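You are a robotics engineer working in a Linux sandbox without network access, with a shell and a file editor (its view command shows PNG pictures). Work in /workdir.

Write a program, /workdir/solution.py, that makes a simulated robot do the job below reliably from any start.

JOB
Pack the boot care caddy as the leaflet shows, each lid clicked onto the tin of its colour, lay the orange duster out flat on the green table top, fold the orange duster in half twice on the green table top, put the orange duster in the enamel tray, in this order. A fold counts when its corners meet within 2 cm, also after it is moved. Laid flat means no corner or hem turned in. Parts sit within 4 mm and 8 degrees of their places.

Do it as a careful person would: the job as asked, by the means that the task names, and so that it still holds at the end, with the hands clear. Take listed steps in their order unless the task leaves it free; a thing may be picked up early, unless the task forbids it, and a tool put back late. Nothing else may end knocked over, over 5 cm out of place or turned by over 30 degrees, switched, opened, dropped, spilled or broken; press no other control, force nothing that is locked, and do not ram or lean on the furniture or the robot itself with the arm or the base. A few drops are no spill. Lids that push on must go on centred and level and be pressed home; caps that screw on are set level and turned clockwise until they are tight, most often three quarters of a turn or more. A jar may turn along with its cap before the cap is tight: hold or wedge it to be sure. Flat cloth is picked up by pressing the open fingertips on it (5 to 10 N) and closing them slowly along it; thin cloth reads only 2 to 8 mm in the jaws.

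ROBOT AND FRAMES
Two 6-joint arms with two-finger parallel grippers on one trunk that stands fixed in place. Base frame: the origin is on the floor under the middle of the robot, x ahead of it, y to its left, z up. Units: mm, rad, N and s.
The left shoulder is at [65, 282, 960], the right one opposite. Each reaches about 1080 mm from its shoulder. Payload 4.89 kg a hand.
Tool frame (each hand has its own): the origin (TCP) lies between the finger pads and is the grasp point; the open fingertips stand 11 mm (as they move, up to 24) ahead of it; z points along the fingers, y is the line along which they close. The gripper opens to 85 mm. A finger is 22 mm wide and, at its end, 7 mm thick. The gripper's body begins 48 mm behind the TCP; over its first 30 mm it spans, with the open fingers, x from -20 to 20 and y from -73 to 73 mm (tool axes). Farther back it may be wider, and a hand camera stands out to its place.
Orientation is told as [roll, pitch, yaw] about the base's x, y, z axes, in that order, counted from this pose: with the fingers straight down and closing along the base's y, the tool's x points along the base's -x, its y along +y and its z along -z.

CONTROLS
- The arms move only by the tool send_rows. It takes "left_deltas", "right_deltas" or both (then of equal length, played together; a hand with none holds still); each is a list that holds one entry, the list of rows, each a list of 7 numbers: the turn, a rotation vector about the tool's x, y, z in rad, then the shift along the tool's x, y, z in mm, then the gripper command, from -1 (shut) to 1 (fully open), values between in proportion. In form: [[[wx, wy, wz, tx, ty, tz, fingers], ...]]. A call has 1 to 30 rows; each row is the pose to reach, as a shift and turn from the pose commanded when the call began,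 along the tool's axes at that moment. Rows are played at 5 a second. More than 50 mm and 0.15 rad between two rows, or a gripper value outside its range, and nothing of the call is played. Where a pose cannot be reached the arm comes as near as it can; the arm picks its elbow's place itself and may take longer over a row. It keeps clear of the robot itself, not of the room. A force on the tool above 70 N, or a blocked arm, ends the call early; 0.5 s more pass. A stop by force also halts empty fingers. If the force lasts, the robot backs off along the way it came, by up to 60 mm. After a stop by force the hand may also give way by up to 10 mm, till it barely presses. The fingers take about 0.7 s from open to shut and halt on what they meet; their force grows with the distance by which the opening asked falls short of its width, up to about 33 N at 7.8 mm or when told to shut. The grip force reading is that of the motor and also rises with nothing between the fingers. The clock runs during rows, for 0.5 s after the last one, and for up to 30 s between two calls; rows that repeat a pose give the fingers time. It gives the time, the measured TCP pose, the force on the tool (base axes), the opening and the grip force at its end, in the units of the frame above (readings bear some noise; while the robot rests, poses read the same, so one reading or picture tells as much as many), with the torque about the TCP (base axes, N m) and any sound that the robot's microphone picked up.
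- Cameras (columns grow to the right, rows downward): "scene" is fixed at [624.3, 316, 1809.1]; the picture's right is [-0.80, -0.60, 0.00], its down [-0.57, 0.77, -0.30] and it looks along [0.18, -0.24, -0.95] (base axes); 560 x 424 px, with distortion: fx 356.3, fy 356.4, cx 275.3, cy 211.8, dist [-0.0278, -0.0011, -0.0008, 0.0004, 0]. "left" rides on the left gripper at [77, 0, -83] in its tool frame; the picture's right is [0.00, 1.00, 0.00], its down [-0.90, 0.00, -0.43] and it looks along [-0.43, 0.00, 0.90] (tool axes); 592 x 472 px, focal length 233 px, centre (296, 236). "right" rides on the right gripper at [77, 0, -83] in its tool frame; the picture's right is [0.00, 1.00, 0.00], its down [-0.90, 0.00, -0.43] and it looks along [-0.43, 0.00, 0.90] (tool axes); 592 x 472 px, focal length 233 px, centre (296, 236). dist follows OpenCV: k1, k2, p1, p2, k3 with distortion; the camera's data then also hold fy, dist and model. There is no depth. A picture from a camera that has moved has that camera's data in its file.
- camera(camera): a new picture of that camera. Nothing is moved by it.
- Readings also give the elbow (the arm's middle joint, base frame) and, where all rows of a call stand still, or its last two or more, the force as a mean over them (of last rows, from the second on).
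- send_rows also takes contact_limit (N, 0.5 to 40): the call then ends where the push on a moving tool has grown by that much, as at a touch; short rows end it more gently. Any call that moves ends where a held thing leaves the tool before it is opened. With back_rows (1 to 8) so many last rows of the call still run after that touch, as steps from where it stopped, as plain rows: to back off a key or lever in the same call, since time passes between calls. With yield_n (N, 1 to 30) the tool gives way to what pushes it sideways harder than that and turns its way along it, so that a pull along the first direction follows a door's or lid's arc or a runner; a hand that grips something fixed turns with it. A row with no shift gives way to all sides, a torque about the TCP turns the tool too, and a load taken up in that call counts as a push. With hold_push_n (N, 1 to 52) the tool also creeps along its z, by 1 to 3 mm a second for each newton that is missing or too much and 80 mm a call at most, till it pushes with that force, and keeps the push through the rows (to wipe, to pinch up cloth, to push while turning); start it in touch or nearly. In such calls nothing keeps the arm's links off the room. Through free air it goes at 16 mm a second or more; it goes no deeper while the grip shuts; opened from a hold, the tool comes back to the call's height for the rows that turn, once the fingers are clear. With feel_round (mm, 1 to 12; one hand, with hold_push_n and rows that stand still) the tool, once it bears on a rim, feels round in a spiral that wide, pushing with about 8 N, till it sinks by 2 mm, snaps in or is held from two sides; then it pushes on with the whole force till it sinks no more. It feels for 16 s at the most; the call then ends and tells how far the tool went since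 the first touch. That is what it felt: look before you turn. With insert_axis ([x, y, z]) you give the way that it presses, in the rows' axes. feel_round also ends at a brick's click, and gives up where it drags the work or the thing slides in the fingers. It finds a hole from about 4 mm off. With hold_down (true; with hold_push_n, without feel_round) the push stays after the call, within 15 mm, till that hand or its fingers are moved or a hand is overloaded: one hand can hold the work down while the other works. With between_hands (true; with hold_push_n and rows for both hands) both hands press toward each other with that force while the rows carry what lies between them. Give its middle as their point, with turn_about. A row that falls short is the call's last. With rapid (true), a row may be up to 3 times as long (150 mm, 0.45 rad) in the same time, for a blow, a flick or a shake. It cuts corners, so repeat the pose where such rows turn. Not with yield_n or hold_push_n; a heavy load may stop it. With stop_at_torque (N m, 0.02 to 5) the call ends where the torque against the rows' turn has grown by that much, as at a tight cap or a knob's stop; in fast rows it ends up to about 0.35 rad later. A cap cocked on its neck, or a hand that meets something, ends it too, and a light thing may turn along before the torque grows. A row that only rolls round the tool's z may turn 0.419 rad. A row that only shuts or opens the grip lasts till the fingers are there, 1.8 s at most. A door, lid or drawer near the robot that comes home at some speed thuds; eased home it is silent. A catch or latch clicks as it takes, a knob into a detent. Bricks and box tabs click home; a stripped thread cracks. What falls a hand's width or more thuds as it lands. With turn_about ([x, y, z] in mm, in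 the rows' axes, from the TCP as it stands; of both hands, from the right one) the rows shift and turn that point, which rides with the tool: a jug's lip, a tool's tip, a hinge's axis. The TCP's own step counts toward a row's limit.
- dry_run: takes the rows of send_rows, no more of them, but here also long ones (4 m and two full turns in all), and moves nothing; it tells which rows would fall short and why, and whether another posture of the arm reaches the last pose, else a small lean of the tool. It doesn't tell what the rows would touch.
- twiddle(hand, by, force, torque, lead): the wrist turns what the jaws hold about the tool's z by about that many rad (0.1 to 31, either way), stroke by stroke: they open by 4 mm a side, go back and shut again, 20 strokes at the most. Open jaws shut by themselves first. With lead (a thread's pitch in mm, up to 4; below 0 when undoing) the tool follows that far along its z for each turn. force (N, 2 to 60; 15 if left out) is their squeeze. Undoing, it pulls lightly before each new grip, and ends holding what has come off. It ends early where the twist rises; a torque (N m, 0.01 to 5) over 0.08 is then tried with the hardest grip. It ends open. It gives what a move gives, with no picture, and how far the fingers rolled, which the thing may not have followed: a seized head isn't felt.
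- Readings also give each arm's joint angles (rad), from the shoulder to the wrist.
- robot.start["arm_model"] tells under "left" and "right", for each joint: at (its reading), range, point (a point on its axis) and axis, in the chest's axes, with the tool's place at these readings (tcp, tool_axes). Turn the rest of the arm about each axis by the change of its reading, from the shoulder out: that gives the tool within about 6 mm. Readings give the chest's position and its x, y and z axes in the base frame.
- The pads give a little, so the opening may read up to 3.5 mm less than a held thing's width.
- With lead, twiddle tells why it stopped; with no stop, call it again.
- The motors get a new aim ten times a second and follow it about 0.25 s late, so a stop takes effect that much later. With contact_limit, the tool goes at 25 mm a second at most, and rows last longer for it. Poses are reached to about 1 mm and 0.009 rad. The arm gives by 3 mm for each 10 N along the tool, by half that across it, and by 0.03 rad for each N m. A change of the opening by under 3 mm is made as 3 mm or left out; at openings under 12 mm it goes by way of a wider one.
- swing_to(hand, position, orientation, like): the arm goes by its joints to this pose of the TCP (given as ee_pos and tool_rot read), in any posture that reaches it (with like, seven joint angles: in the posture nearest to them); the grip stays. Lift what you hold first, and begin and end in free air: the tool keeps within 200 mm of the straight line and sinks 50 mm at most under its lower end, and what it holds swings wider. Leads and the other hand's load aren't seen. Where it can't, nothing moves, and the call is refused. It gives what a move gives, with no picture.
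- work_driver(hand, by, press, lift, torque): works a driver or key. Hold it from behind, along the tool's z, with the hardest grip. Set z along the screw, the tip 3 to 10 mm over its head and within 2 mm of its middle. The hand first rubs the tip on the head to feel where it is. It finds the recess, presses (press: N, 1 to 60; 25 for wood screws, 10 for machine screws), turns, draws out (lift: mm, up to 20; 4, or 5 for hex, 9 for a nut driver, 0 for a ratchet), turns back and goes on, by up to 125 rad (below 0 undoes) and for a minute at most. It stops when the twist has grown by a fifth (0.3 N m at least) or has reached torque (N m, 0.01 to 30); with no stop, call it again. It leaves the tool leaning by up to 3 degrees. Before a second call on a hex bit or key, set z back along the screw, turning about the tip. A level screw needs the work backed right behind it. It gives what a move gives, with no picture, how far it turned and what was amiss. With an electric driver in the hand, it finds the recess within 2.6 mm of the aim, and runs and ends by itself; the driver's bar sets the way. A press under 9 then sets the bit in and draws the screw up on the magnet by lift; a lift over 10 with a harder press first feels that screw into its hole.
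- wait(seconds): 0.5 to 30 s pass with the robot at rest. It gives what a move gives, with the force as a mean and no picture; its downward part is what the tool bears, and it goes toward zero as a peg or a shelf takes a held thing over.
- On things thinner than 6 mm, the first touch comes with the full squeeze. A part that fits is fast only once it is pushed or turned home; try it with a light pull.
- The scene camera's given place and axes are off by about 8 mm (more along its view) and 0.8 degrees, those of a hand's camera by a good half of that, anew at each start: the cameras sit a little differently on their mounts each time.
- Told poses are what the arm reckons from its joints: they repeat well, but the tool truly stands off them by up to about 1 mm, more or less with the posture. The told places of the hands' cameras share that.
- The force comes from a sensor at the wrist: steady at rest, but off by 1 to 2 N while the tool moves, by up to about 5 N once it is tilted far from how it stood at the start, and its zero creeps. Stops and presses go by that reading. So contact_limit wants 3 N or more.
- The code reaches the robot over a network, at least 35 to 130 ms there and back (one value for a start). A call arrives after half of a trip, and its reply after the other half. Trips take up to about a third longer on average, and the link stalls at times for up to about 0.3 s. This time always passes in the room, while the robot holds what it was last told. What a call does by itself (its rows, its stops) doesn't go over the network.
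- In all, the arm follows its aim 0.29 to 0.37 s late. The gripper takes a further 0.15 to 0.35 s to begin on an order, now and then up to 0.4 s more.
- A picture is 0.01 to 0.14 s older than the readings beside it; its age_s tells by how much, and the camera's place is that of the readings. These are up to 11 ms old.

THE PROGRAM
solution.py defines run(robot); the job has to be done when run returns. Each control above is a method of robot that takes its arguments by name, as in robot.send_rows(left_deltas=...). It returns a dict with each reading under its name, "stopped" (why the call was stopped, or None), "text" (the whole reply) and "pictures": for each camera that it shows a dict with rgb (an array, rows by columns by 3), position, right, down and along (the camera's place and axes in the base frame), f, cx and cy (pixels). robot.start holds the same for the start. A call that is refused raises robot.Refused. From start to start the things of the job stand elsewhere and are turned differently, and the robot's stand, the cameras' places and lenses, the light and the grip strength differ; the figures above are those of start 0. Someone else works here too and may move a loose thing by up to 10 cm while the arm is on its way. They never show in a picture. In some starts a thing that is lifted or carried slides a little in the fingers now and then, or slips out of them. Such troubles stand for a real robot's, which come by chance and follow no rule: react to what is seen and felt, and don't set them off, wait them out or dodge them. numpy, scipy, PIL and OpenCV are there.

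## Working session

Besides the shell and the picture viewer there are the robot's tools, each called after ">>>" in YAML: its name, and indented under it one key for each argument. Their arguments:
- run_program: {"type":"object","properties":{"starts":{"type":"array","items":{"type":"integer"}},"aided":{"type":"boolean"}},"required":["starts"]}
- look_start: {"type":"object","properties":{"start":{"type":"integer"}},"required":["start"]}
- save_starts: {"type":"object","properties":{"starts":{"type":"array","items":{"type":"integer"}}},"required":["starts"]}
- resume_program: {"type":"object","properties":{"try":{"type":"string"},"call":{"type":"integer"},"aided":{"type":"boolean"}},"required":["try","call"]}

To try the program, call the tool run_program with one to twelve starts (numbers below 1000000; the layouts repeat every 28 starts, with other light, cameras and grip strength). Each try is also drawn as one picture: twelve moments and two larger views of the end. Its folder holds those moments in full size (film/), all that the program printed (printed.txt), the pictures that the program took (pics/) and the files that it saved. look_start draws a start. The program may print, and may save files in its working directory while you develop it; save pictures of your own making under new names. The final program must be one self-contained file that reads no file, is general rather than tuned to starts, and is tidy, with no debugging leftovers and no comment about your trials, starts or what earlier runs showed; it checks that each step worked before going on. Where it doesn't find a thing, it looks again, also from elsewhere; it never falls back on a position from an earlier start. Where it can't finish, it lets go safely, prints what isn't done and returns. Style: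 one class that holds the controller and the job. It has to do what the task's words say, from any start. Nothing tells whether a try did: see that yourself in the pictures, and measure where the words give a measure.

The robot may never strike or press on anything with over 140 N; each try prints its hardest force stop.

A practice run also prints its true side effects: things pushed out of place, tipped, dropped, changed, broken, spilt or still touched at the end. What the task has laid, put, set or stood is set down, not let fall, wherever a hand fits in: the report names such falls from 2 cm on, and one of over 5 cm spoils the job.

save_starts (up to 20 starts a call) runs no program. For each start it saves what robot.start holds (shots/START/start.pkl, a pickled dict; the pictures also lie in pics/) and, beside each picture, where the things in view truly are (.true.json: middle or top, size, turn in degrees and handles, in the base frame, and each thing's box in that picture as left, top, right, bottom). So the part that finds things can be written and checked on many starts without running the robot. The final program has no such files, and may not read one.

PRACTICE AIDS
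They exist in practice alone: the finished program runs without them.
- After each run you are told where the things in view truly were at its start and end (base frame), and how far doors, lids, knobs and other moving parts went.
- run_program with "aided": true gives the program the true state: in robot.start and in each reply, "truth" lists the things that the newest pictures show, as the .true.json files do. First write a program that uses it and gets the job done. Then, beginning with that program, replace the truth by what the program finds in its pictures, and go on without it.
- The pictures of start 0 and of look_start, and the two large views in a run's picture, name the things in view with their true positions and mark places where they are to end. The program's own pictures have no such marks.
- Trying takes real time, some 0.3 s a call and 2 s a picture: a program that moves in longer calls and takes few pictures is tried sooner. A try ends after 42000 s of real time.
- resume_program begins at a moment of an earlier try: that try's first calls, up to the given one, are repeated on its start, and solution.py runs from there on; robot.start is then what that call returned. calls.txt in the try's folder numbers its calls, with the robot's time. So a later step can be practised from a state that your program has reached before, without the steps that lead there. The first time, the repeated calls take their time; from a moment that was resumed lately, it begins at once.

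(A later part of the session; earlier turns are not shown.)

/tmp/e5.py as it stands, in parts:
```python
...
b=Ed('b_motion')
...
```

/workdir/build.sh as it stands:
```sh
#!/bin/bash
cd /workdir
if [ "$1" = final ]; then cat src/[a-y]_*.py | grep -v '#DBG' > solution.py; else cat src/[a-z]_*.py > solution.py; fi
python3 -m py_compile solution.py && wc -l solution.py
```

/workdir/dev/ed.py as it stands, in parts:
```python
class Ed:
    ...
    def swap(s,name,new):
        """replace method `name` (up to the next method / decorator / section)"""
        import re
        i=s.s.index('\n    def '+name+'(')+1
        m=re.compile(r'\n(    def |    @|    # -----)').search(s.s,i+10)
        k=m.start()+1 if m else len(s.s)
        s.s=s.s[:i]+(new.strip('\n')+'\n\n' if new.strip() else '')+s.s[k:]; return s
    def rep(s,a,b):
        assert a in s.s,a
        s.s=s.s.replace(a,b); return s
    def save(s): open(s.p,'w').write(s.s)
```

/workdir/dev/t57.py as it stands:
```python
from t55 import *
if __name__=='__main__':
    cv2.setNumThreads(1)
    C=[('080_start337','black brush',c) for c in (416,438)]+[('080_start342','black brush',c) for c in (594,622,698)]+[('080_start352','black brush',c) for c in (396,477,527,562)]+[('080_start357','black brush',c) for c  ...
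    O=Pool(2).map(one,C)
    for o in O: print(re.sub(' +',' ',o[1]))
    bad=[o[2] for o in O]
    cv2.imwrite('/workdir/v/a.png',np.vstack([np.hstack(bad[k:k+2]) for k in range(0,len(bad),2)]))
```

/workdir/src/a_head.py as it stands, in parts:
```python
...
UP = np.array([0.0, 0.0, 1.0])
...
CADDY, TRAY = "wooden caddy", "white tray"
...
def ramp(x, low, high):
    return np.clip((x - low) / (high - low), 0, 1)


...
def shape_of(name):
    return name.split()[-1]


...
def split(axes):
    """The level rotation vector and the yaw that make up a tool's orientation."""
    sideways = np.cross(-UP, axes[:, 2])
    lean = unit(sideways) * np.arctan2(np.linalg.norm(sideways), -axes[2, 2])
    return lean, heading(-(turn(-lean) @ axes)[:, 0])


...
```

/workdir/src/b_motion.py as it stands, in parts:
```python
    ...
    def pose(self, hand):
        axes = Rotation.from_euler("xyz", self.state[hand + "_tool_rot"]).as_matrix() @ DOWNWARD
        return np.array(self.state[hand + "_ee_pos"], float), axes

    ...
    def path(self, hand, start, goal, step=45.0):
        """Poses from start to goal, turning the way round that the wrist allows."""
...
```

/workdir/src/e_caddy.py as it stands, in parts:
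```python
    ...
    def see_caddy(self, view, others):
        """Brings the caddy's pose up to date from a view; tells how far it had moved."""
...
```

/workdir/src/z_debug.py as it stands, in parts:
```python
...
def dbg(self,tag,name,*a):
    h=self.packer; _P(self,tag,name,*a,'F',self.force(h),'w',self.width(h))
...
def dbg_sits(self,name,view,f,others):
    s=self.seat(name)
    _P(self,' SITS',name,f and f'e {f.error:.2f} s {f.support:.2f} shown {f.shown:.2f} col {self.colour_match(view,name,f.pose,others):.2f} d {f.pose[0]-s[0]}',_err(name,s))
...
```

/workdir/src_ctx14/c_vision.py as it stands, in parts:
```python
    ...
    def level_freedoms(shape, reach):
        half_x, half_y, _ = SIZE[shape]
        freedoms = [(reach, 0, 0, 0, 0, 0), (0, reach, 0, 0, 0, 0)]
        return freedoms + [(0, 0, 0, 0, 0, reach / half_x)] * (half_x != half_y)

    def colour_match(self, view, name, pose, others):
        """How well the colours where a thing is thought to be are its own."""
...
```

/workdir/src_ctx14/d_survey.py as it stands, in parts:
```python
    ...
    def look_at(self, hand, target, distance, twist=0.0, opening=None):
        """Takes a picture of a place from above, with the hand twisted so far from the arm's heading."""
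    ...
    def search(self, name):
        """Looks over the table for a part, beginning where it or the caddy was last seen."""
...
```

View /workdir/v/a.png

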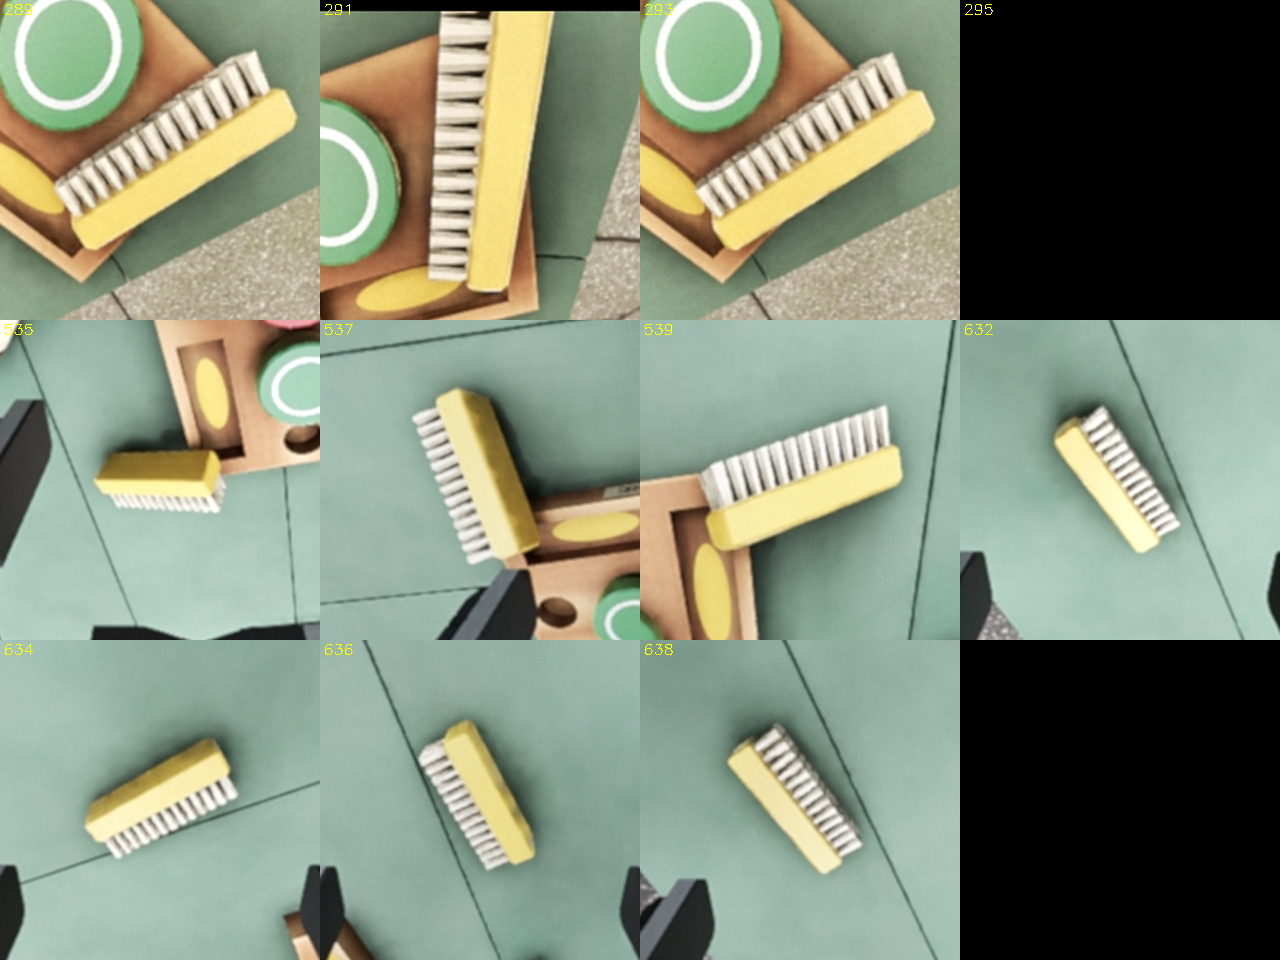

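```bash
cd /workdir; python3 - <<'E'
import re,glob,numpy as np,collections
D=collections.defaultdict(list)
for f in glob.glob('runs/0[678]*/dbg.txt'):
    for l in open(f):
        m=re.search(r'SITS (\w+ \w+) e (\S+) s (\S+) shown \S+ col (\S+) d \[(.*?)\] err \[(.*?)\] .*/(\d+)',l)
        if m:
            d,e=[np.linalg.norm(np.array(m[k].split(),float)) for k in (5,6)]
            D[m[1],e<4 and int(m[7])<8].append((float(m[2]),float(m[3]),float(m[4]),d))
np.set_printoptions(precision=2,suppress=True)
for k in sorted(D):
    a=np.array(D[k])
    if k[1]: print(k[0],'in',len(a),'s',np.percentile(a[:,1],[0,5,50]),'col',np.percentile(a[:,2],[0,5,50]),'d',np.percentile(a[:,3],[50,95,100]))
    else: b=a[(a[:,2]>.4)&(a[:,1]>.5)]; print('   OUT',len(a),b[np.argsort(-b[:,1])][:4,1:].round(2).tolist())
E
```

```text
   OUT 19 [[0.93, 0.88, 3.32]]
black brush in 36 s [0.68 0.76 0.91] col [1. 1. 1.] d [1.34 2.6  3.2 ]
   OUT 10 []
black lid in 44 s [1. 1. 1.] col [1. 1. 1.] d [0.45 1.08 1.17]
   OUT 8 []
black tin in 47 s [0.96 0.97 0.99] col [1. 1. 1.] d [0.85 1.22 1.39]
   OUT 16 []
green lid in 42 s [1. 1. 1.] col [1. 1. 1.] d [0.69 1.2  1.36]
   OUT 8 []
green tin in 43 s [0.94 0.97 0.99] col [1. 1. 1.] d [0.72 1.34 1.49]
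   OUT 24 []
oil bottle in 34 s [0.57 0.63 0.76] col [1. 1. 1.] d [0.56 1.18 1.3 ]
   OUT 6 []
red lid in 40 s [1. 1. 1.] col [1. 1. 1.] d [0.64 1.32 1.46]
   OUT 18 []
red tin in 44 s [0.98 0.98 0.99] col [0.4  0.59 0.95] d [0.69 1.14 1.3 ]
   OUT 28 [[0.84, 0.64, 2.42], [0.74, 0.59, 3.61], [0.72, 0.63, 3.31], [0.68, 0.75, 3.11]]
yellow brush in 34 s [0.92 0.96 0.99] col [1. 1. 1.] d [1.42 2.48 3.44]
```

```bash
cd /workdir; cat > /tmp/e8.py <<'E'
import sys; sys.path.insert(0,'/workdir/dev')
from ed import Ed
c=Ed('e_caddy')
c.swap('sits','''
    def sits(self, name):
        """Looks whether a part stands in its seat, from other sides if the first leaves doubt."""
        others = {other: pose for other, pose in self.things.items() if other != CADDY}
        edges, colour = {"tin": (0.85, 0.3), "lid": (0.85, 0.7), "brush": (0.65, 0.9), "bottle": (0.5, 0.7)}[shape_of(name)]
        for twist in (0.0, 0.9, -0.9):
            view = self.look_at(self.packer, self.seat(name)[0] + 20 * UP, 190, twist, opening=85)
            self.see_caddy(view, {**others, name: self.seat(name)})
            seat = self.seat(name)
            fit = self.fit(view, name, seat, self.level_freedoms(shape_of(name), 2), others)
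            self.dbg_sits(name, view, fit, others)  #DBG
            if (fit and fit.support > edges and np.linalg.norm(fit.pose[0] - seat[0]) < 5
                    and self.colour_match(view, name, fit.pose, others) > colour):
                return True
        return False
''').save()
e=Ed('e_fallen')
e.rep('''        striped = (ramp(cv2.blur(cv2.morphologyEx(light, cv2.MORPH_BLACKHAT, kernel), (5, 5)), 0.08, 0.18)
                   * ramp(cv2.blur(light, (5, 5)), -0.3, -0.6))
        if look == "bristles":
            likeness = striped * (1 - ground / 2)
        elif look == "plain black":
            likeness = self.likeness(view.tone, "black") * (1 - striped)
''','''        stripes = cv2.blur(cv2.morphologyEx(light, cv2.MORPH_BLACKHAT, kernel), (5, 5))
        dark_stripes = ramp(stripes, 0.08, 0.18) * ramp(cv2.blur(light, (5, 5)), -0.3, -0.6)
        if look == "black bristles":
            likeness = dark_stripes * (1 - ground / 2)
        elif look == "white bristles":
            likeness = ramp(stripes, 0.02, 0.06) * ramp(cv2.blur(light, (5, 5)), -0.7, -0.3) * (1 - ground)
        elif look == "plain black":
            likeness = self.likeness(view.tone, "black") * (1 - dark_stripes)
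''').save()
Ed('a_head').rep('np.where(z < 20, "bristles", colour.replace("black", "plain black"))','np.where(z < 20, *(("black bristles", "plain black") if colour == "black" else ("white bristles", colour)))').rep("ROUNDS = 40","ROUNDS = 70").save()
E
python3 /tmp/e8.py; cd dev; sed -i "s/^    C=.*/    C=[('086_start343','yellow brush',c) for c in (539,636)]+[('086_start343','black brush',457),('086_start347','yellow brush',300),('086_start362','yellow brush',285),('080_start337','yellow brush',709)]/" t57.py; OMP_NUM_THREADS=1 python3 t57.py; cd ..; sed -n 1,520p src/f_cloth.py
```

```text
BAD 343:539 yellow brush t89 | 0.47 [37 77 -8] 8 | 0.40 [5 1 1] 83 7s
ok 343:636 yellow brush t85 | 0.85 [ 1 0 -1] 90 | 0.40 [146 102 18] 42 7s
BAD 343:457 black brush t180 | 0.48 [0 1 4] 163 | 0.25 [116 18 15] 14 7s
ok 347:300 yellow brush t0 | 1.08 [ 1 1 -1] 7 | 0.48 [ 2 -28 2] 4 7s
ok 362:285 yellow brush t24 | 1.10 [ 1 0 -1] 22 | 0.25 [198 215 -10] 44 7s
BAD 337:709 yellow brush t10 | 0.99 [-5 2 0] 27 | 0.53 [15 39 -2] 17 7s

    # ---------------------------------------------------------------- seeing the duster and the tray

    def orange(self, view, places, level):
        """Where a view shows the duster's colour or its pale sheen, the caddy apart, and where it shows anything."""
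        tone, shown = self.plan_view(view, places, TABLE + level)
        step, orange = places[1, 0, 0] - places[0, 0, 0], self.likeness(tone, "cloth") > 0.5
        sheen = (self.likeness(tone, "sheen") > 0.5) & (places @ self.table.axes[:2, 1] > self.table.low[1])
        orange = (shown & ndimage.binary_dilation(orange, iterations=int(12 / step), mask=sheen)).astype(np.uint8)
        margin = 4 if view.camera in self.calibrated else 14
        for name, (position, axes) in self.things.items():
            half_x, half_y, height = np.add(SIZE[shape_of(name)], margin)
            box = position + np.array(list(itertools.product((-half_x, half_x), (-half_y, half_y), (0, height)))) @ axes.T
            shadow = view.eye + (box - view.eye) * (TABLE + level - view.eye[2]) / (box - view.eye)[:, 2:]
            if name != TRAY:
                hull = cv2.convexHull(((shadow[:, 1::-1] - places[0, 0, ::-1]) / step).astype(np.int32))
                cv2.fillConvexPoly(orange, hull, 0)
        return cv2.medianBlur(orange, 3), shown

    def silhouette(self, view, centre, level=2.0):
        """The outline of the duster as a view shows it, counter-clockwise, with a point every millimetre."""
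        places = self.grid(centre, 340, 1)
        orange, shown = self.orange(view, places, level)
        local = (places @ self.table.axes[:2, :2])
        orange *= np.all((local > self.table.low - 25) & (local < self.table.high), -1)
        contours, _ = cv2.findContours(orange, cv2.RETR_EXTERNAL, cv2.CHAIN_APPROX_NONE)
        contour = max(contours, key=cv2.contourArea, default=None)
        if contour is None or cv2.contourArea(contour) < 10000:
            return None
        contour = contour[:, 0, ::-1]
        cut = ndimage.binary_dilation(np.pad(~shown[1:-1, 1:-1], 1, constant_values=True), iterations=3)
        rim = ndimage.gaussian_filter1d(places[0, 0] + contour, 1.5, axis=0, mode="wrap")
        area = cv2.contourArea(rim.astype(np.float32), oriented=True)
        rim = np.concatenate([rim, rim[:1]])[::int(np.sign(area))]
        walked = np.concatenate([[0], np.cumsum(np.linalg.norm(np.diff(rim, axis=0), axis=1))])
        rim = np.stack([np.interp(np.arange(int(walked[-1])), walked, rim[:, k]) for k in (0, 1)], 1)
        moments = cv2.moments(rim.astype(np.float32))
        return SimpleNamespace(rim=rim, area=abs(area), cut=cut[tuple(contour.T)].sum() > 8, view=view,
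                               centre=np.array([moments["m10"], moments["m01"]]) / moments["m00"])

    def spot_duster(self, views):
        """Where the views show the largest patch of the duster's colour on the table."""
        places = self.grid((700, 0), 900, 5)
        local = places @ self.table.axes[:2, :2]
        inside = np.all((local > self.table.low) & (local < self.table.high - 20), -1)
        patches = []
        for view in views:
            labels, count = ndimage.label(self.orange(view, places, 15)[0] * inside)
            patches += [places[labels == label + 1] for label in range(count)]
        largest = max(patches, key=len, default=[])
        return largest.mean(0) if len(largest) > 250 else None

    def see_duster(self):
        """Looks at the duster from above until all of it is in the picture, searching the table if need be."""
        spots = self.table_spots()[::3]
        for attempt in range(8):
            if self.duster is None:
                spot = spots[attempt % len(spots)]
                hand = "left" if spot[1] > -100 else "right"
                self.park(OTHER[hand])
                self.duster = self.spot_duster([self.look_at(hand, spot, 420, opening=85), self.look("scene")])
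                continue
            hand = self.packer if np.linalg.norm(self.duster - self.shoulder(self.packer)[:2]) < 995 else OTHER[self.packer]
            target = at(self.duster + 25 * unit(self.shoulder(hand)[:2] - self.duster), TABLE)
            self.park(OTHER[hand])
            seen = self.silhouette(self.look_at(hand, target, 340 + 25 * min(attempt, 3), opening=85), target)
            self.dbg_cloth(seen)  #DBG
            self.duster = seen and seen.centre
            if seen and (not seen.cut or attempt > 2):
                return seen
        raise RuntimeError("the duster is not to be seen")

    def fit_tray(self, view, pose):
        """Fits the tray to a view, allowing for a camera that sits higher or lower than it is told."""
        fit = self.fit(view, TRAY, pose, self.level_freedoms("tray", 10), slight=[(0, 0, 25, 0, 0, 0)])
        self.dbg_tray(fit)  #DBG
        if fit and fit.support > 0.6 and fit.shown > 0.7 and abs(fit.pose[0][2] - TABLE) < 20:
            fit.pose = at(fit.pose[0], TABLE), fit.pose[1]
            return fit

    def see_tray(self, views):
        """Finds the tray, going to look at the likeliest places of it in the views.
        A camera that sees it for the first time is calibrated on it."""
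        guesses = [guess for view in views for guess in self.guess_blocks(view, TRAY, (700, 0), 700)
                   if self.on_table(guess[1], -60)]
        places = [self.things[TRAY][0]] if TRAY in self.things else []
        places += [guess[1] for guess in sorted(guesses, key=lambda guess: -guess[0])[:3]]
        for place in places + self.table_spots()[::2]:
            for _ in range(2):
                hand = "left" if place[1] > 0 else "right"
                self.park(OTHER[hand])
                view = self.look_at(hand, place, 340, opening=85)
                guesses = [guess for guess in self.guess_blocks(view, TRAY, place, 330) if self.on_table(guess[1], -60)]
                if not guesses:
                    break
                score, place, yaw = guesses[0]
                fits = [self.fit_tray(view, (place, spin(yaw + quarter))) for quarter in (0, np.pi / 2)]
                fit = min(filter(None, fits), key=lambda fit: fit.error, default=None)
                if score > 0.5 and fit:
                    if hand not in self.calibrated:
                        fits = [fit] + [self.fit_tray(self.look_at(hand, place, 280, twist), fit.pose) for twist in (-1.3, 1.3)]
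                        self.calibrate(hand, [(TRAY, fit) for fit in fits if fit])
                        self.aim(view)
                        fit = self.fit_tray(view, fit.pose) or fit
                    self.things[TRAY] = fit.pose
                    return view
        raise RuntimeError("the tray is not to be seen")

    def outside_tray(self, places):
        """How far places lie outside the tray's rim."""
        position, axes = self.things[TRAY]
        return (abs((places - position[:2]) @ axes[:2, :2]) - SIZE["tray"][:2]).max(-1)

    @staticmethod
    def corner(rim, index):
        """The tip of the outline near a point of it, and the directions of the edges after and before."""
        lines = []
        for way in (1, -1):
            points = rim[(index + way * np.arange(8, 45)) % len(rim)]
            direction = np.linalg.svd(points - points.mean(0))[2][0]
            lines.append((points.mean(0), direction * np.sign(direction @ (points[-1] - points[0]))))
        (first, after), (second, before) = lines
        tip = first + after * np.linalg.lstsq(np.stack([after, -before], 1), second - first, rcond=None)[0][0]
        blunt = np.linalg.norm(rim - tip, axis=1).min()
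        angle = (heading(before) - heading(after)) % (2 * np.pi)
        return SimpleNamespace(tip=tip if blunt < 6 else rim[index], index=index, blunt=blunt, angle=angle,
                               inward=toward(heading(after) + angle / 2))

    def outermost(self, seen, direction):
        return self.corner(seen.rim, np.argmax(seen.rim @ direction)).tip

    def corners(self, rim):
        """The outline's corners, in their order."""
        ahead, behind = np.roll(rim, -18, 0) - rim, rim - np.roll(rim, 18, 0)
        bend = wrap(heading(ahead.T) - heading(behind.T))
        sharpest = (bend == ndimage.maximum_filter1d(bend, 45, mode="wrap")) & (bend > 0.6)
        found = [self.corner(rim, index) for index in np.flatnonzero(sharpest)]
        return [corner for corner in found if corner.angle < 2.3 and depth_in(rim, corner.tip + 55 * corner.inward) > 12]

    # ---------------------------------------------------------------- choosing where to work

    def find_edge(self, views):
        """Measures the line of the table's front edge closely."""
        table = self.table
        places = (np.arange(table.low[0], table.high[0], 6)[:, None, None] * table.axes[:2, 0]
                  + (table.low[1] + np.arange(-30, 30, 0.5))[:, None] * table.axes[:2, 1])
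        points = []
        for view in views:
            tone, shown = self.plan_view(view, places, TABLE)
            green = self.likeness(tone, "table") > 0.5
            change = np.linalg.norm(ndimage.gaussian_filter1d(tone, 3, axis=1, order=1), axis=-1)
            clean = shown.all(1) & green[:, -20:].all(1) & ~green[:, :20].any(1) & (self.likeness(tone, "cloth") < 0.5).all(1)
            points += list(places[clean, change[clean].argmax(1)])
        self.P('edge points', len(points), table.low[1], np.degrees(heading(table.axes[:, 1])))  #DBG
        if len(points) > 30:
            along, point = cv2.fitLine(np.float32(points), cv2.DIST_L1, 0, 0.01, 0.001).reshape(2, 2)
            table.axes = spin(heading(along * np.sign(along @ table.axes[:2, 0])))
            table.low[1] = point @ table.axes[:2, 1]
            self.P('edge', table.low[1], np.degrees(heading(table.axes[:, 1])), np.percentile(points @ table.axes[:2, 1], (10, 30, 70, 90)))  #DBG

    def map_ground(self, views):
        """Maps how far each place is from the end of the bare table, and from things that stand on it."""
        places = self.grid((700, 0), 900, 4)
        bare = ndimage.binary_closing(self.bare_table(views, places), iterations=3)
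        for name in (CADDY, TRAY):
            position, axes = self.things[name]
            bare &= distance_to(shape_of(name), (np.dstack([places, 0 * bare + TABLE + 9]) - position) @ axes) > 0
        local = places @ self.table.axes[:2, :2]
        self.table.low[1] = np.percentile(local[bare][:, 1], 0.4)
        clear = bare | (local[..., 1] < self.table.low[1] + 12) & (local[..., 1] > self.table.low[1] - 200)
        self.ground = places, *(4 * (ndimage.distance_transform_edt(free) - ndimage.distance_transform_edt(~free))
                                for free in (bare, clear))

    def leeway(self, points):
        """For each set of points, how far it stays from the end of the bare table, and from things."""
        places, *layers = self.ground
        spots = np.moveaxis(points - places[0, 0], -1, 0) / 4
        return [ndimage.map_coordinates(layer, spots, order=1, mode="nearest").min(-1) for layer in layers]

    def site(self, lying, passing, hands, facing):
        """The best origin and heading for a lay, whose points must lie on the bare table or pass clear of things
        or be reached by a hand. It should head so far round from straight away from the robot."""
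        places, bare, _ = self.ground
        origins = places[(bare > 30) & (np.linalg.norm(places, axis=-1) < 1050)][::3]
        best = None
        for yaw in heading(self.table.axes[:, 0]) + np.radians(np.arange(0, 360, 5)):
            askew = abs(wrap(yaw - facing - heading(origins.T)))
            near, askew = origins[askew < 0.8], askew[askew < 0.8]
            if not len(near):
                continue

            def placed(points):
                return near[:, None] + np.array(points) @ spin(yaw)[:2, :2].T

            cost = 25 * askew ** 2
            for room, enough in ((self.leeway(placed(passing))[1], 20), (self.leeway(placed(lying))[0], 30)):
                cost += 0.5 * np.maximum(enough - room, 0) + 3 * np.maximum(10 - room, 0)
            for hand, points in hands.items():
                far = np.linalg.norm(placed(points) - self.shoulder(hand)[:2], axis=-1)
                cost += (np.maximum(abs(far - 620) - 180, 0) ** 2).sum(1) / 1200
            if best is None or cost.min() < best[0]:
                best = cost.min(), near[cost.argmin()], toward(yaw)
        self.P('site', best[0], best[1], np.degrees(heading(best[2])))  #DBG
        return best[1:]

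    def make_room(self):
        """Pushes the caddy back by a little, and square to the table's edge, with the sides of both fingers."""
        hand, (position, axes), back = self.packer, self.things[CADDY], self.table.axes[:, 1]
        depth = min(40 - 16 * abs(axes[:, 0] @ back), self.table.back - 105 - position @ back)
        goal = position + (depth - 58 - 10) * back + 13 * UP
        start = goal - (depth + 12 + 60 * abs(axes[:, 0] @ back)) * back
        stance = heading(back), 0.35 * np.cross(back, UP)
        self.sweep({hand: (start + 130 * UP, *stance)}, {hand: (start + 20 * UP, *stance)}, opening=85, settle=1)
        self.sweep({hand: (start - 14 * UP + 14 * 0.35 * back, *stance)}, {hand: (goal - 14 * UP + 14 * 0.35 * back, *stance)},
                   contact_limit=25)
        self.dbg2('pushed')  #DBG
        self.sweep({hand: (goal - 25 * back, *stance)}, {hand: (goal - 40 * back + 110 * UP, *stance)})
        self.things[CADDY] = position + depth * back, self.table.axes * ((1, 1, 1) if axes[:, 1] @ back > 0 else (-1, -1, 1))
        self.things.update({name: self.seat(name) for name in self.packed})
        view = self.look_at(hand, self.things[CADDY][0], 260, opening=85)
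        self.see_caddy(view, {name: self.seat(name) for name in self.packed})

    def choose_bench(self):
        """Chooses the place on the table where the duster is to be laid out; tells how much room it leaves."""
        back, half = self.table.axes[:, 1], SHEET / 2
        middle = 0.6 * self.things[CADDY][0] + 0.4 * self.things[TRAY][0]
        middle += back * (self.table.low[1] + 190 - middle @ back)
        views = [self.look_at(self.packer, middle, 420, twist, opening=85) for twist in (-0.9, 0.9)]
        self.map_ground(views)
        self.find_edge(views)
        ahead, aside = self.table.axes[:2, 1], -self.table.axes[:2, 0]
        edges = self.table.low[1] * ahead + np.arange(-900, 900, 4)[:, None] * aside
        room = self.leeway(edges[:, None] + patch((35, SHEET + 7), (-half, half)) @ (ahead, aside))[0]
< truncated lines 240-288 >
...stations[0][hand][:2]
            likely = self.posture(hand, self.pose(hand))[2] - self.posture(hand, (place, tool_axes(goal)))[2]
            now[hand] = self.tip(hand), goal - likely - wrap(goal - yaw - likely), lean
        dense = {hand: [] for hand in now}
        for start, goal in zip((now,) + stations, stations):
            for hand, share in itertools.product(now, np.linspace(0, 1, 240)):
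                tip, yaw, lean = (a + share * (b - a) for a, b in zip(start[hand], goal[hand]))
                dense[hand].append(self.leaned(hand, tip, turn(lean) @ tool_axes(yaw)))
        effort = np.max([[max(np.linalg.norm(b[0] - a[0]) / step, np.linalg.norm(b[1] - a[1]) / 0.17)
                          for a, b in zip(poses, poses[1:])] for poses in dense.values()], 0).cumsum()
        picks = 1 + np.searchsorted(effort, np.linspace(0, effort[-1], int(effort[-1]) + 2)[1:] - 1e-9)
        picks = np.concatenate([picks, np.full(settle, picks[-1])])
        return self.play({hand: [(*poses[pick], self.opening[hand] if opening is None else float(opening))
                                 for pick in picks] for hand, poses in dense.items()}, **options)

    def stances(self, hand, place, inward, swing, opening):
        """The ways in which a hand can stand with its fingers in a row along a direction and turn by swing afterwards."""
        ways = []
        for flip, pitch in itertools.product((-1, 1), np.radians(np.arange(-40, 41, 5))):
            yaw = heading(inward) + flip * np.pi / 2
            axes = tool_axes(yaw, pitch)
            tip = at(place + 7 * np.clip(6 * pitch, -1, 1) * toward(yaw), TABLE + 11 * abs(np.sin(pitch)))
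            pose = tip - fingertip(0) * axes[:, 2], axes
            rolls = [self.posture(hand, (pose[0], tool_axes(yaw + share * swing)))[2] for share in (0, 0.5, 1)]
            room = self.room(pose, opening, self.things)
            if self.reaches(hand, pose, 6) and max(np.abs(rolls)) < 2.6 and np.ptp(rolls) < abs(swing) + 0.1 and room > 0:
                cost = 40 * abs(pitch) + max(np.abs(rolls)) + 2 * max(8 - room, 0)
                ways.append(SimpleNamespace(cost=cost, tip=tip, pose=pose, yaw=yaw, flip=flip, pitch=pitch))
        return sorted(ways, key=lambda way: way.cost)

    def touch_down(self, spots, opening, force, clear=20.0, later=()):
        """Presses the fingertips of one hand or both on cloth, standing so that the later moves of both are possible.
        A spot is the place between the fingers, the direction of their row, and how far the hand is to turn afterwards.
        Gives the stances taken."""
        best = None
        for ways in itertools.product(*(self.stances(hand, *spot, opening) for hand, spot in spots.items())):
            cost = sum(way.cost for way in ways)
            if best is None or cost < best[0]:
                stages = [{hand: compose(move, way.pose) for hand, way in zip(spots, ways)}
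                          for move in ((np.zeros(3), np.eye(3)), *later)]
                gap = min(map(self.gap, stages))
                reach = max(self.posture(*item)[0] for poses in stages for item in poses.items())
                cost += 0.4 * max(45 - gap, 0) + 2 * max(reach - 803, 0)
                if gap > 20 and (best is None or cost < best[0]):
                    best = cost, dict(zip(spots, ways))
        self.dbg_spots(spots, best)  #DBG
        if best is None:
            raise RuntimeError("the hands cannot get at the duster")

        def above(height):
            return {hand: (way.tip + height * UP, way.yaw, split(way.pose[1])[0]) for hand, way in best[1].items()}

        for hand in sorted(spots, key=lambda hand: np.linalg.norm(self.tip(hand)[:2] - spots[hand][0])):
            self.sweep({hand: above(135)[hand]}, step=45, opening=opening)
        self.sweep(above(clear), settle=1)
        self.sweep(above(2), contact_limit=6)
        self.play({hand: [(*self.pose(hand), opening)] * 4 for hand in spots}, hold_push_n=min(force, 6))
        return best[1]

    def rise(self, hands):
        self.play({hand: [(*self.within_reach(hand, raised(self.pose(hand), rise)), self.opening[hand])
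                          for rise in (10, 25, 50, 85, 125)] for hand in hands})

    def pinch(self, hand, place, inward, opening, drift, swing=0.0, twist=0.0, force=6.0, clear=20.0):
        """Pinches cloth with the fingers' row twisted so far from a direction. While they close, the hand drifts
        by a share of their way: at a half, the inner finger stays where it is. If it catches nothing, it rises again."""
        way = self.touch_down({hand: (place, toward(heading(inward) + twist), swing)}, opening, force, clear)[hand]
        self.dbg2('pressed')  #DBG
        drift = drift * at(inward, 0)
        if self.gap({hand: (way.pose[0] + opening * drift, way.pose[1])}) < 16:
            drift = np.zeros(3)
        for _ in range(6):
            opening, (position, axes) = min(opening, self.width(hand)), self.pose(hand)
            widths = [*np.arange(opening, 2.5, -4.0)[1:], 0, 0, 0]
            if not self.play({hand: [(position + (opening - width) * drift, axes, width) for width in widths]}, hold_push_n=force):
                break
        self.dbg2('pinched')  #DBG
        self.pinched[hand] = way.flip * np.pi / 2 + twist
        if not 1.4 < self.width(hand) < 25:
            self.play({hand: [(*raised(self.pose(hand), 8), 0.0)]})
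            self.let_go([hand])
        return hand in self.pinched

    def check_grip(self):
        if any(self.width(hand) < 0.7 for hand in self.pinched):
            raise RuntimeError("the duster is not in the fingers")

    def inward(self, hand):
        """The heading from a pinching hand into the cloth."""
        return split(self.pose(hand)[1])[1] - self.pinched[hand]

    def let_go(self, hands):
        self.play({hand: [(*self.pose(hand), opening) for opening in (15.0, 30.0, 40.0, 40.0, 40.0)] for hand in hands})
        for hand in hands:
            del self.pinched[hand]
        self.rise(hands)

    def carry(self, *stations, **options):
        """Leads the pinching hands through stations: {hand: (place, heading of the pinch)}. They turn as far
        as the wrists allow, and two hands lean away from each other as far as the arms need."""
        yaws, full = {hand: split(self.pose(hand)[1])[1] for hand in stations[0]}, []
        neutral = {}
        for hand, yaw in yaws.items():
            _, bearing, roll, _ = self.posture(hand, (self.tip(hand), tool_axes(yaw)))
            neutral[hand] = yaw + roll - bearing
        for station in stations:
            for hand, (place, inward) in station.items():
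                middle = neutral[hand] + self.posture(hand, (place, DOWNWARD))[1]
                yaws[hand] = np.clip(yaws[hand] + wrap(inward + self.pinched[hand] - yaws[hand]), middle - 2.7, middle + 2.7)
            leans = dict.fromkeys(station, np.zeros(3))
            for lean in np.arange(0, 0.6, 0.06) if len(station) == 2 else ():
                apart = heading(station["left"][0] - station["right"][0])
                leans = {hand: pointing(apart, -side * lean) for hand, side in SIDE.items()}
                if self.gap({hand: self.leaned(hand, station[hand][0], turn(leans[hand]) @ tool_axes(yaws[hand]))
                             for hand in SIDE}) > 30:
                    break
            full.append({hand: (place, yaws[hand], leans[hand]) for hand, (place, _) in station.items()})
        stopped = self.sweep(*full, **options)
        self.check_grip()
        if stopped and "contact_limit" not in options:
            raise RuntimeError(stopped)
        return stopped

    def span(self):
        return (self.tip("left") - self.tip("right"))[:2] if len(self.pinched) == 2 else np.zeros(2)

    def hang(self, place, height, across, inwards):
        """Lifts the duster so high and takes it to a place, with the line from the right hand to the left one
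        heading across, and the pinches on these headings."""
        hands, span = list(self.pinched), self.span()
        middle, half = np.mean([self.tip(hand)[:2] for hand in hands], 0), np.linalg.norm(span) / 2
        swing = wrap(across - heading(span)) if half else 0.0
        before = {hand: self.inward(hand) for hand in hands}
        turns = {hand: swing + (wrap(inwards[hand] - swing - before[hand]) if hand in inwards else 0) for hand in hands}

        def station(share, level):
            return {hand: (at(middle + share * (place - middle) + SIDE[hand] * half * toward(heading(span) + share * swing),
                              TABLE + level), before[hand] + share * turns[hand]) for hand in hands}

        self.carry(station(0, 100), step=20)
        self.carry(*[station(share, height) for share in np.linspace(0, 1, 5)], settle=2)

    def lay(self, origin, direction, course, slack=0.0):
        """Leads the hanging duster along a course of distances from an origin and heights over the table."""
        span = self.span() - slack * unit(self.span())
        self.carry(*[{hand: (at(origin + along * direction + SIDE[hand] * span / 2, TABLE + height), self.inward(hand))
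                      for hand in self.pinched} for along, height in course], step=25, settle=1)
        self.dbg2('laid')  #DBG

    def glide(self, places, pivot, course, force=5.0, apart=0.0):
        """Slides and turns the duster under the shut fingertips of both hands, which press on these places and
        draw apart by so much. The course lists where the pivot goes and how far the duster has turned by then."""
        across = heading(places["left"] - places["right"])
        moves = [(at(goal, 0) - spin(swing) @ at(pivot, 0), spin(swing)) for goal, swing in [(pivot, 0.0)] + course[-2:]]
        spots = {}
        for hand, place in places.items():
            outward = max((place + ((shift - self.shoulder(hand)) @ axes)[:2] for shift, axes in moves), key=np.linalg.norm)
            spots[hand] = place, toward((heading(outward) if np.linalg.norm(outward) > 900 else across) + np.pi / 2), course[-1][1]
        self.touch_down(spots, 0.0, force, later=moves[1:])
        steps = [(pivot, 0.0)]
        for goal, swing in course + course[-1:]:
            start, turned = steps[-1]
            count = int(max(np.linalg.norm(goal - start) / 15, abs(swing - turned) / 0.1, apart / 10)) + 1
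            steps += [(start + share * (goal - start), turned + share * (swing - turned))
                      for share in np.arange(1, count + 1) / count]
        tracks = {}
        for hand, side in SIDE.items():
            position, axes = self.pose(hand)
            pivots = pivot - side * apart / 2 * np.outer(ramp(np.arange(1, len(steps)), 0, 0.75 * len(steps)), toward(across))
            tracks[hand] = [(at(place, 0) + spin(swing) @ (position - at(origin, 0)), spin(swing) @ axes, 0.0)
                            for (place, swing), origin in zip(steps[1:], pivots)]
        try:
            self.play(tracks, hold_push_n=force)
            self.dbg2('glided')  #DBG
            self.duster = course[-1][0]
        finally:
            self.rise(places)

    # ---------------------------------------------------------------- opening the duster out

    def handholds(self, hand, seen, attempt):
        """Places to pinch the duster, with the direction of the fingers' row: a third of the way along
        a hem where a corner lies open, else at the tips of the heap."""
        corners = sorted(self.corners(seen.rim), key=lambda corner: np.linalg.norm(corner.tip - self.bench.edge))
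        holds = []
        for corner, way in itertools.product(corners, (1, -1)) if attempt % 3 else ():
            hem = seen.rim[(corner.index + way * np.arange(120)) % len(seen.rim)] - corner.tip
            inward = way * toward(heading(hem[-1]) + np.pi / 2)
            if abs(corner.angle - np.pi / 2) < 0.25 and abs(hem @ inward).max() < 7:
                holds.append((corner.tip + 95 * unit(hem[-1]) + 22 * inward, unit(hem[-1]), 0.0))
        holds += [(corner.tip + 42 * corner.inward, corner.inward, 0.5) for corner in corners if self.outside_tray(corner.tip) > 20]
        holds.append((seen.centre, self.bench.aside, 0.0))
        return [hold for hold in holds
                if self.stances(hand, *hold[:2], 0.0, 46) and (hold[0] - self.bench.edge) @ self.bench.ahead > 30]

    def steady_tray(self, hand, seen, place):
        """Holds the tray down where the duster may have caught on its rim, if that leaves the other hand
        room at a place; tells whether it does."""
        tray = self.things[TRAY][0]
        outward = unit((tray - self.shoulder(hand))[:2])
        spot, stance = tray[:2] - 25 * outward, (heading(outward), pointing(heading(outward), 0.55))
        poses = {hand: self.leaned(hand, at(spot, TABLE), turn(stance[1]) @ tool_axes(stance[0]))}
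        gap = min(self.gap({**poses, OTHER[hand]: self.leaned(OTHER[hand], at(place, TABLE + height), DOWNWARD)})
                  for height in (0, 160))
        self.P('steady', self.outside_tray(seen.rim).min(), gap)  #DBG
        if self.outside_tray(seen.rim).min() > 15 or gap < 35 or np.linalg.norm(tray - self.shoulder(hand)) > 1110 or self.misses:
            return False
        self.sweep({OTHER[hand]: (at(place + 40 * unit(place - spot), TABLE + 160), 0.0, np.zeros(3))}, step=45)
        self.sweep({hand: (at(spot - 50 * outward, TABLE + 146), *stance)}, {hand: (at(spot, TABLE + 26), *stance)},
                   opening=0, step=45, settle=1)
        self.sweep({hand: (at(spot, TABLE + 6), *stance)}, contact_limit=5)
        for force in (7, 30):
            self.press(hand, force, 3, hold_down=True)
        return True

    def lift_heap(self, seen, attempt):
        """Pinches the heaped duster and draws it up clear of the table; gives the hand."""
        hand = min(SIDE, key=lambda hand: np.linalg.norm(seen.centre - self.shoulder(hand)[:2]))
        self.park(OTHER[hand])
        holds = self.handholds(hand, seen, attempt)
        if not holds:
            raise RuntimeError("the hands cannot get at the duster")
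        place, along, drift = holds[attempt // 2 % len(holds)]
        steadied = self.steady_tray(OTHER[hand], seen, place)
        if not self.pinch(hand, place, along, 46, drift, clear=45):
            raise RuntimeError("the duster was not caught")
        place = self.tip(hand)
        self.carry({hand: (at(place, TABLE + 170), self.inward(hand))}, step=18)
        self.carry({hand: (at(place, TABLE + 400), self.inward(hand))})
        if steadied:
            self.move(OTHER[hand], raised(self.pose(OTHER[hand]), 60))
        self.park(OTHER[hand])
        return hand

    def trail(self, end, direction, length):
        """Drags out on the table a duster that hangs by up to length, until the hands are at the end."""
        self.lay(end, direction, [(-length - 70, length + 15), (10 - length, length - 35), (-20, 22), (0, 12)])
        self.duster = end - direction * length / 2
```

```bash
cd /workdir; ./build.sh
```

```text
2504 solution.py
```

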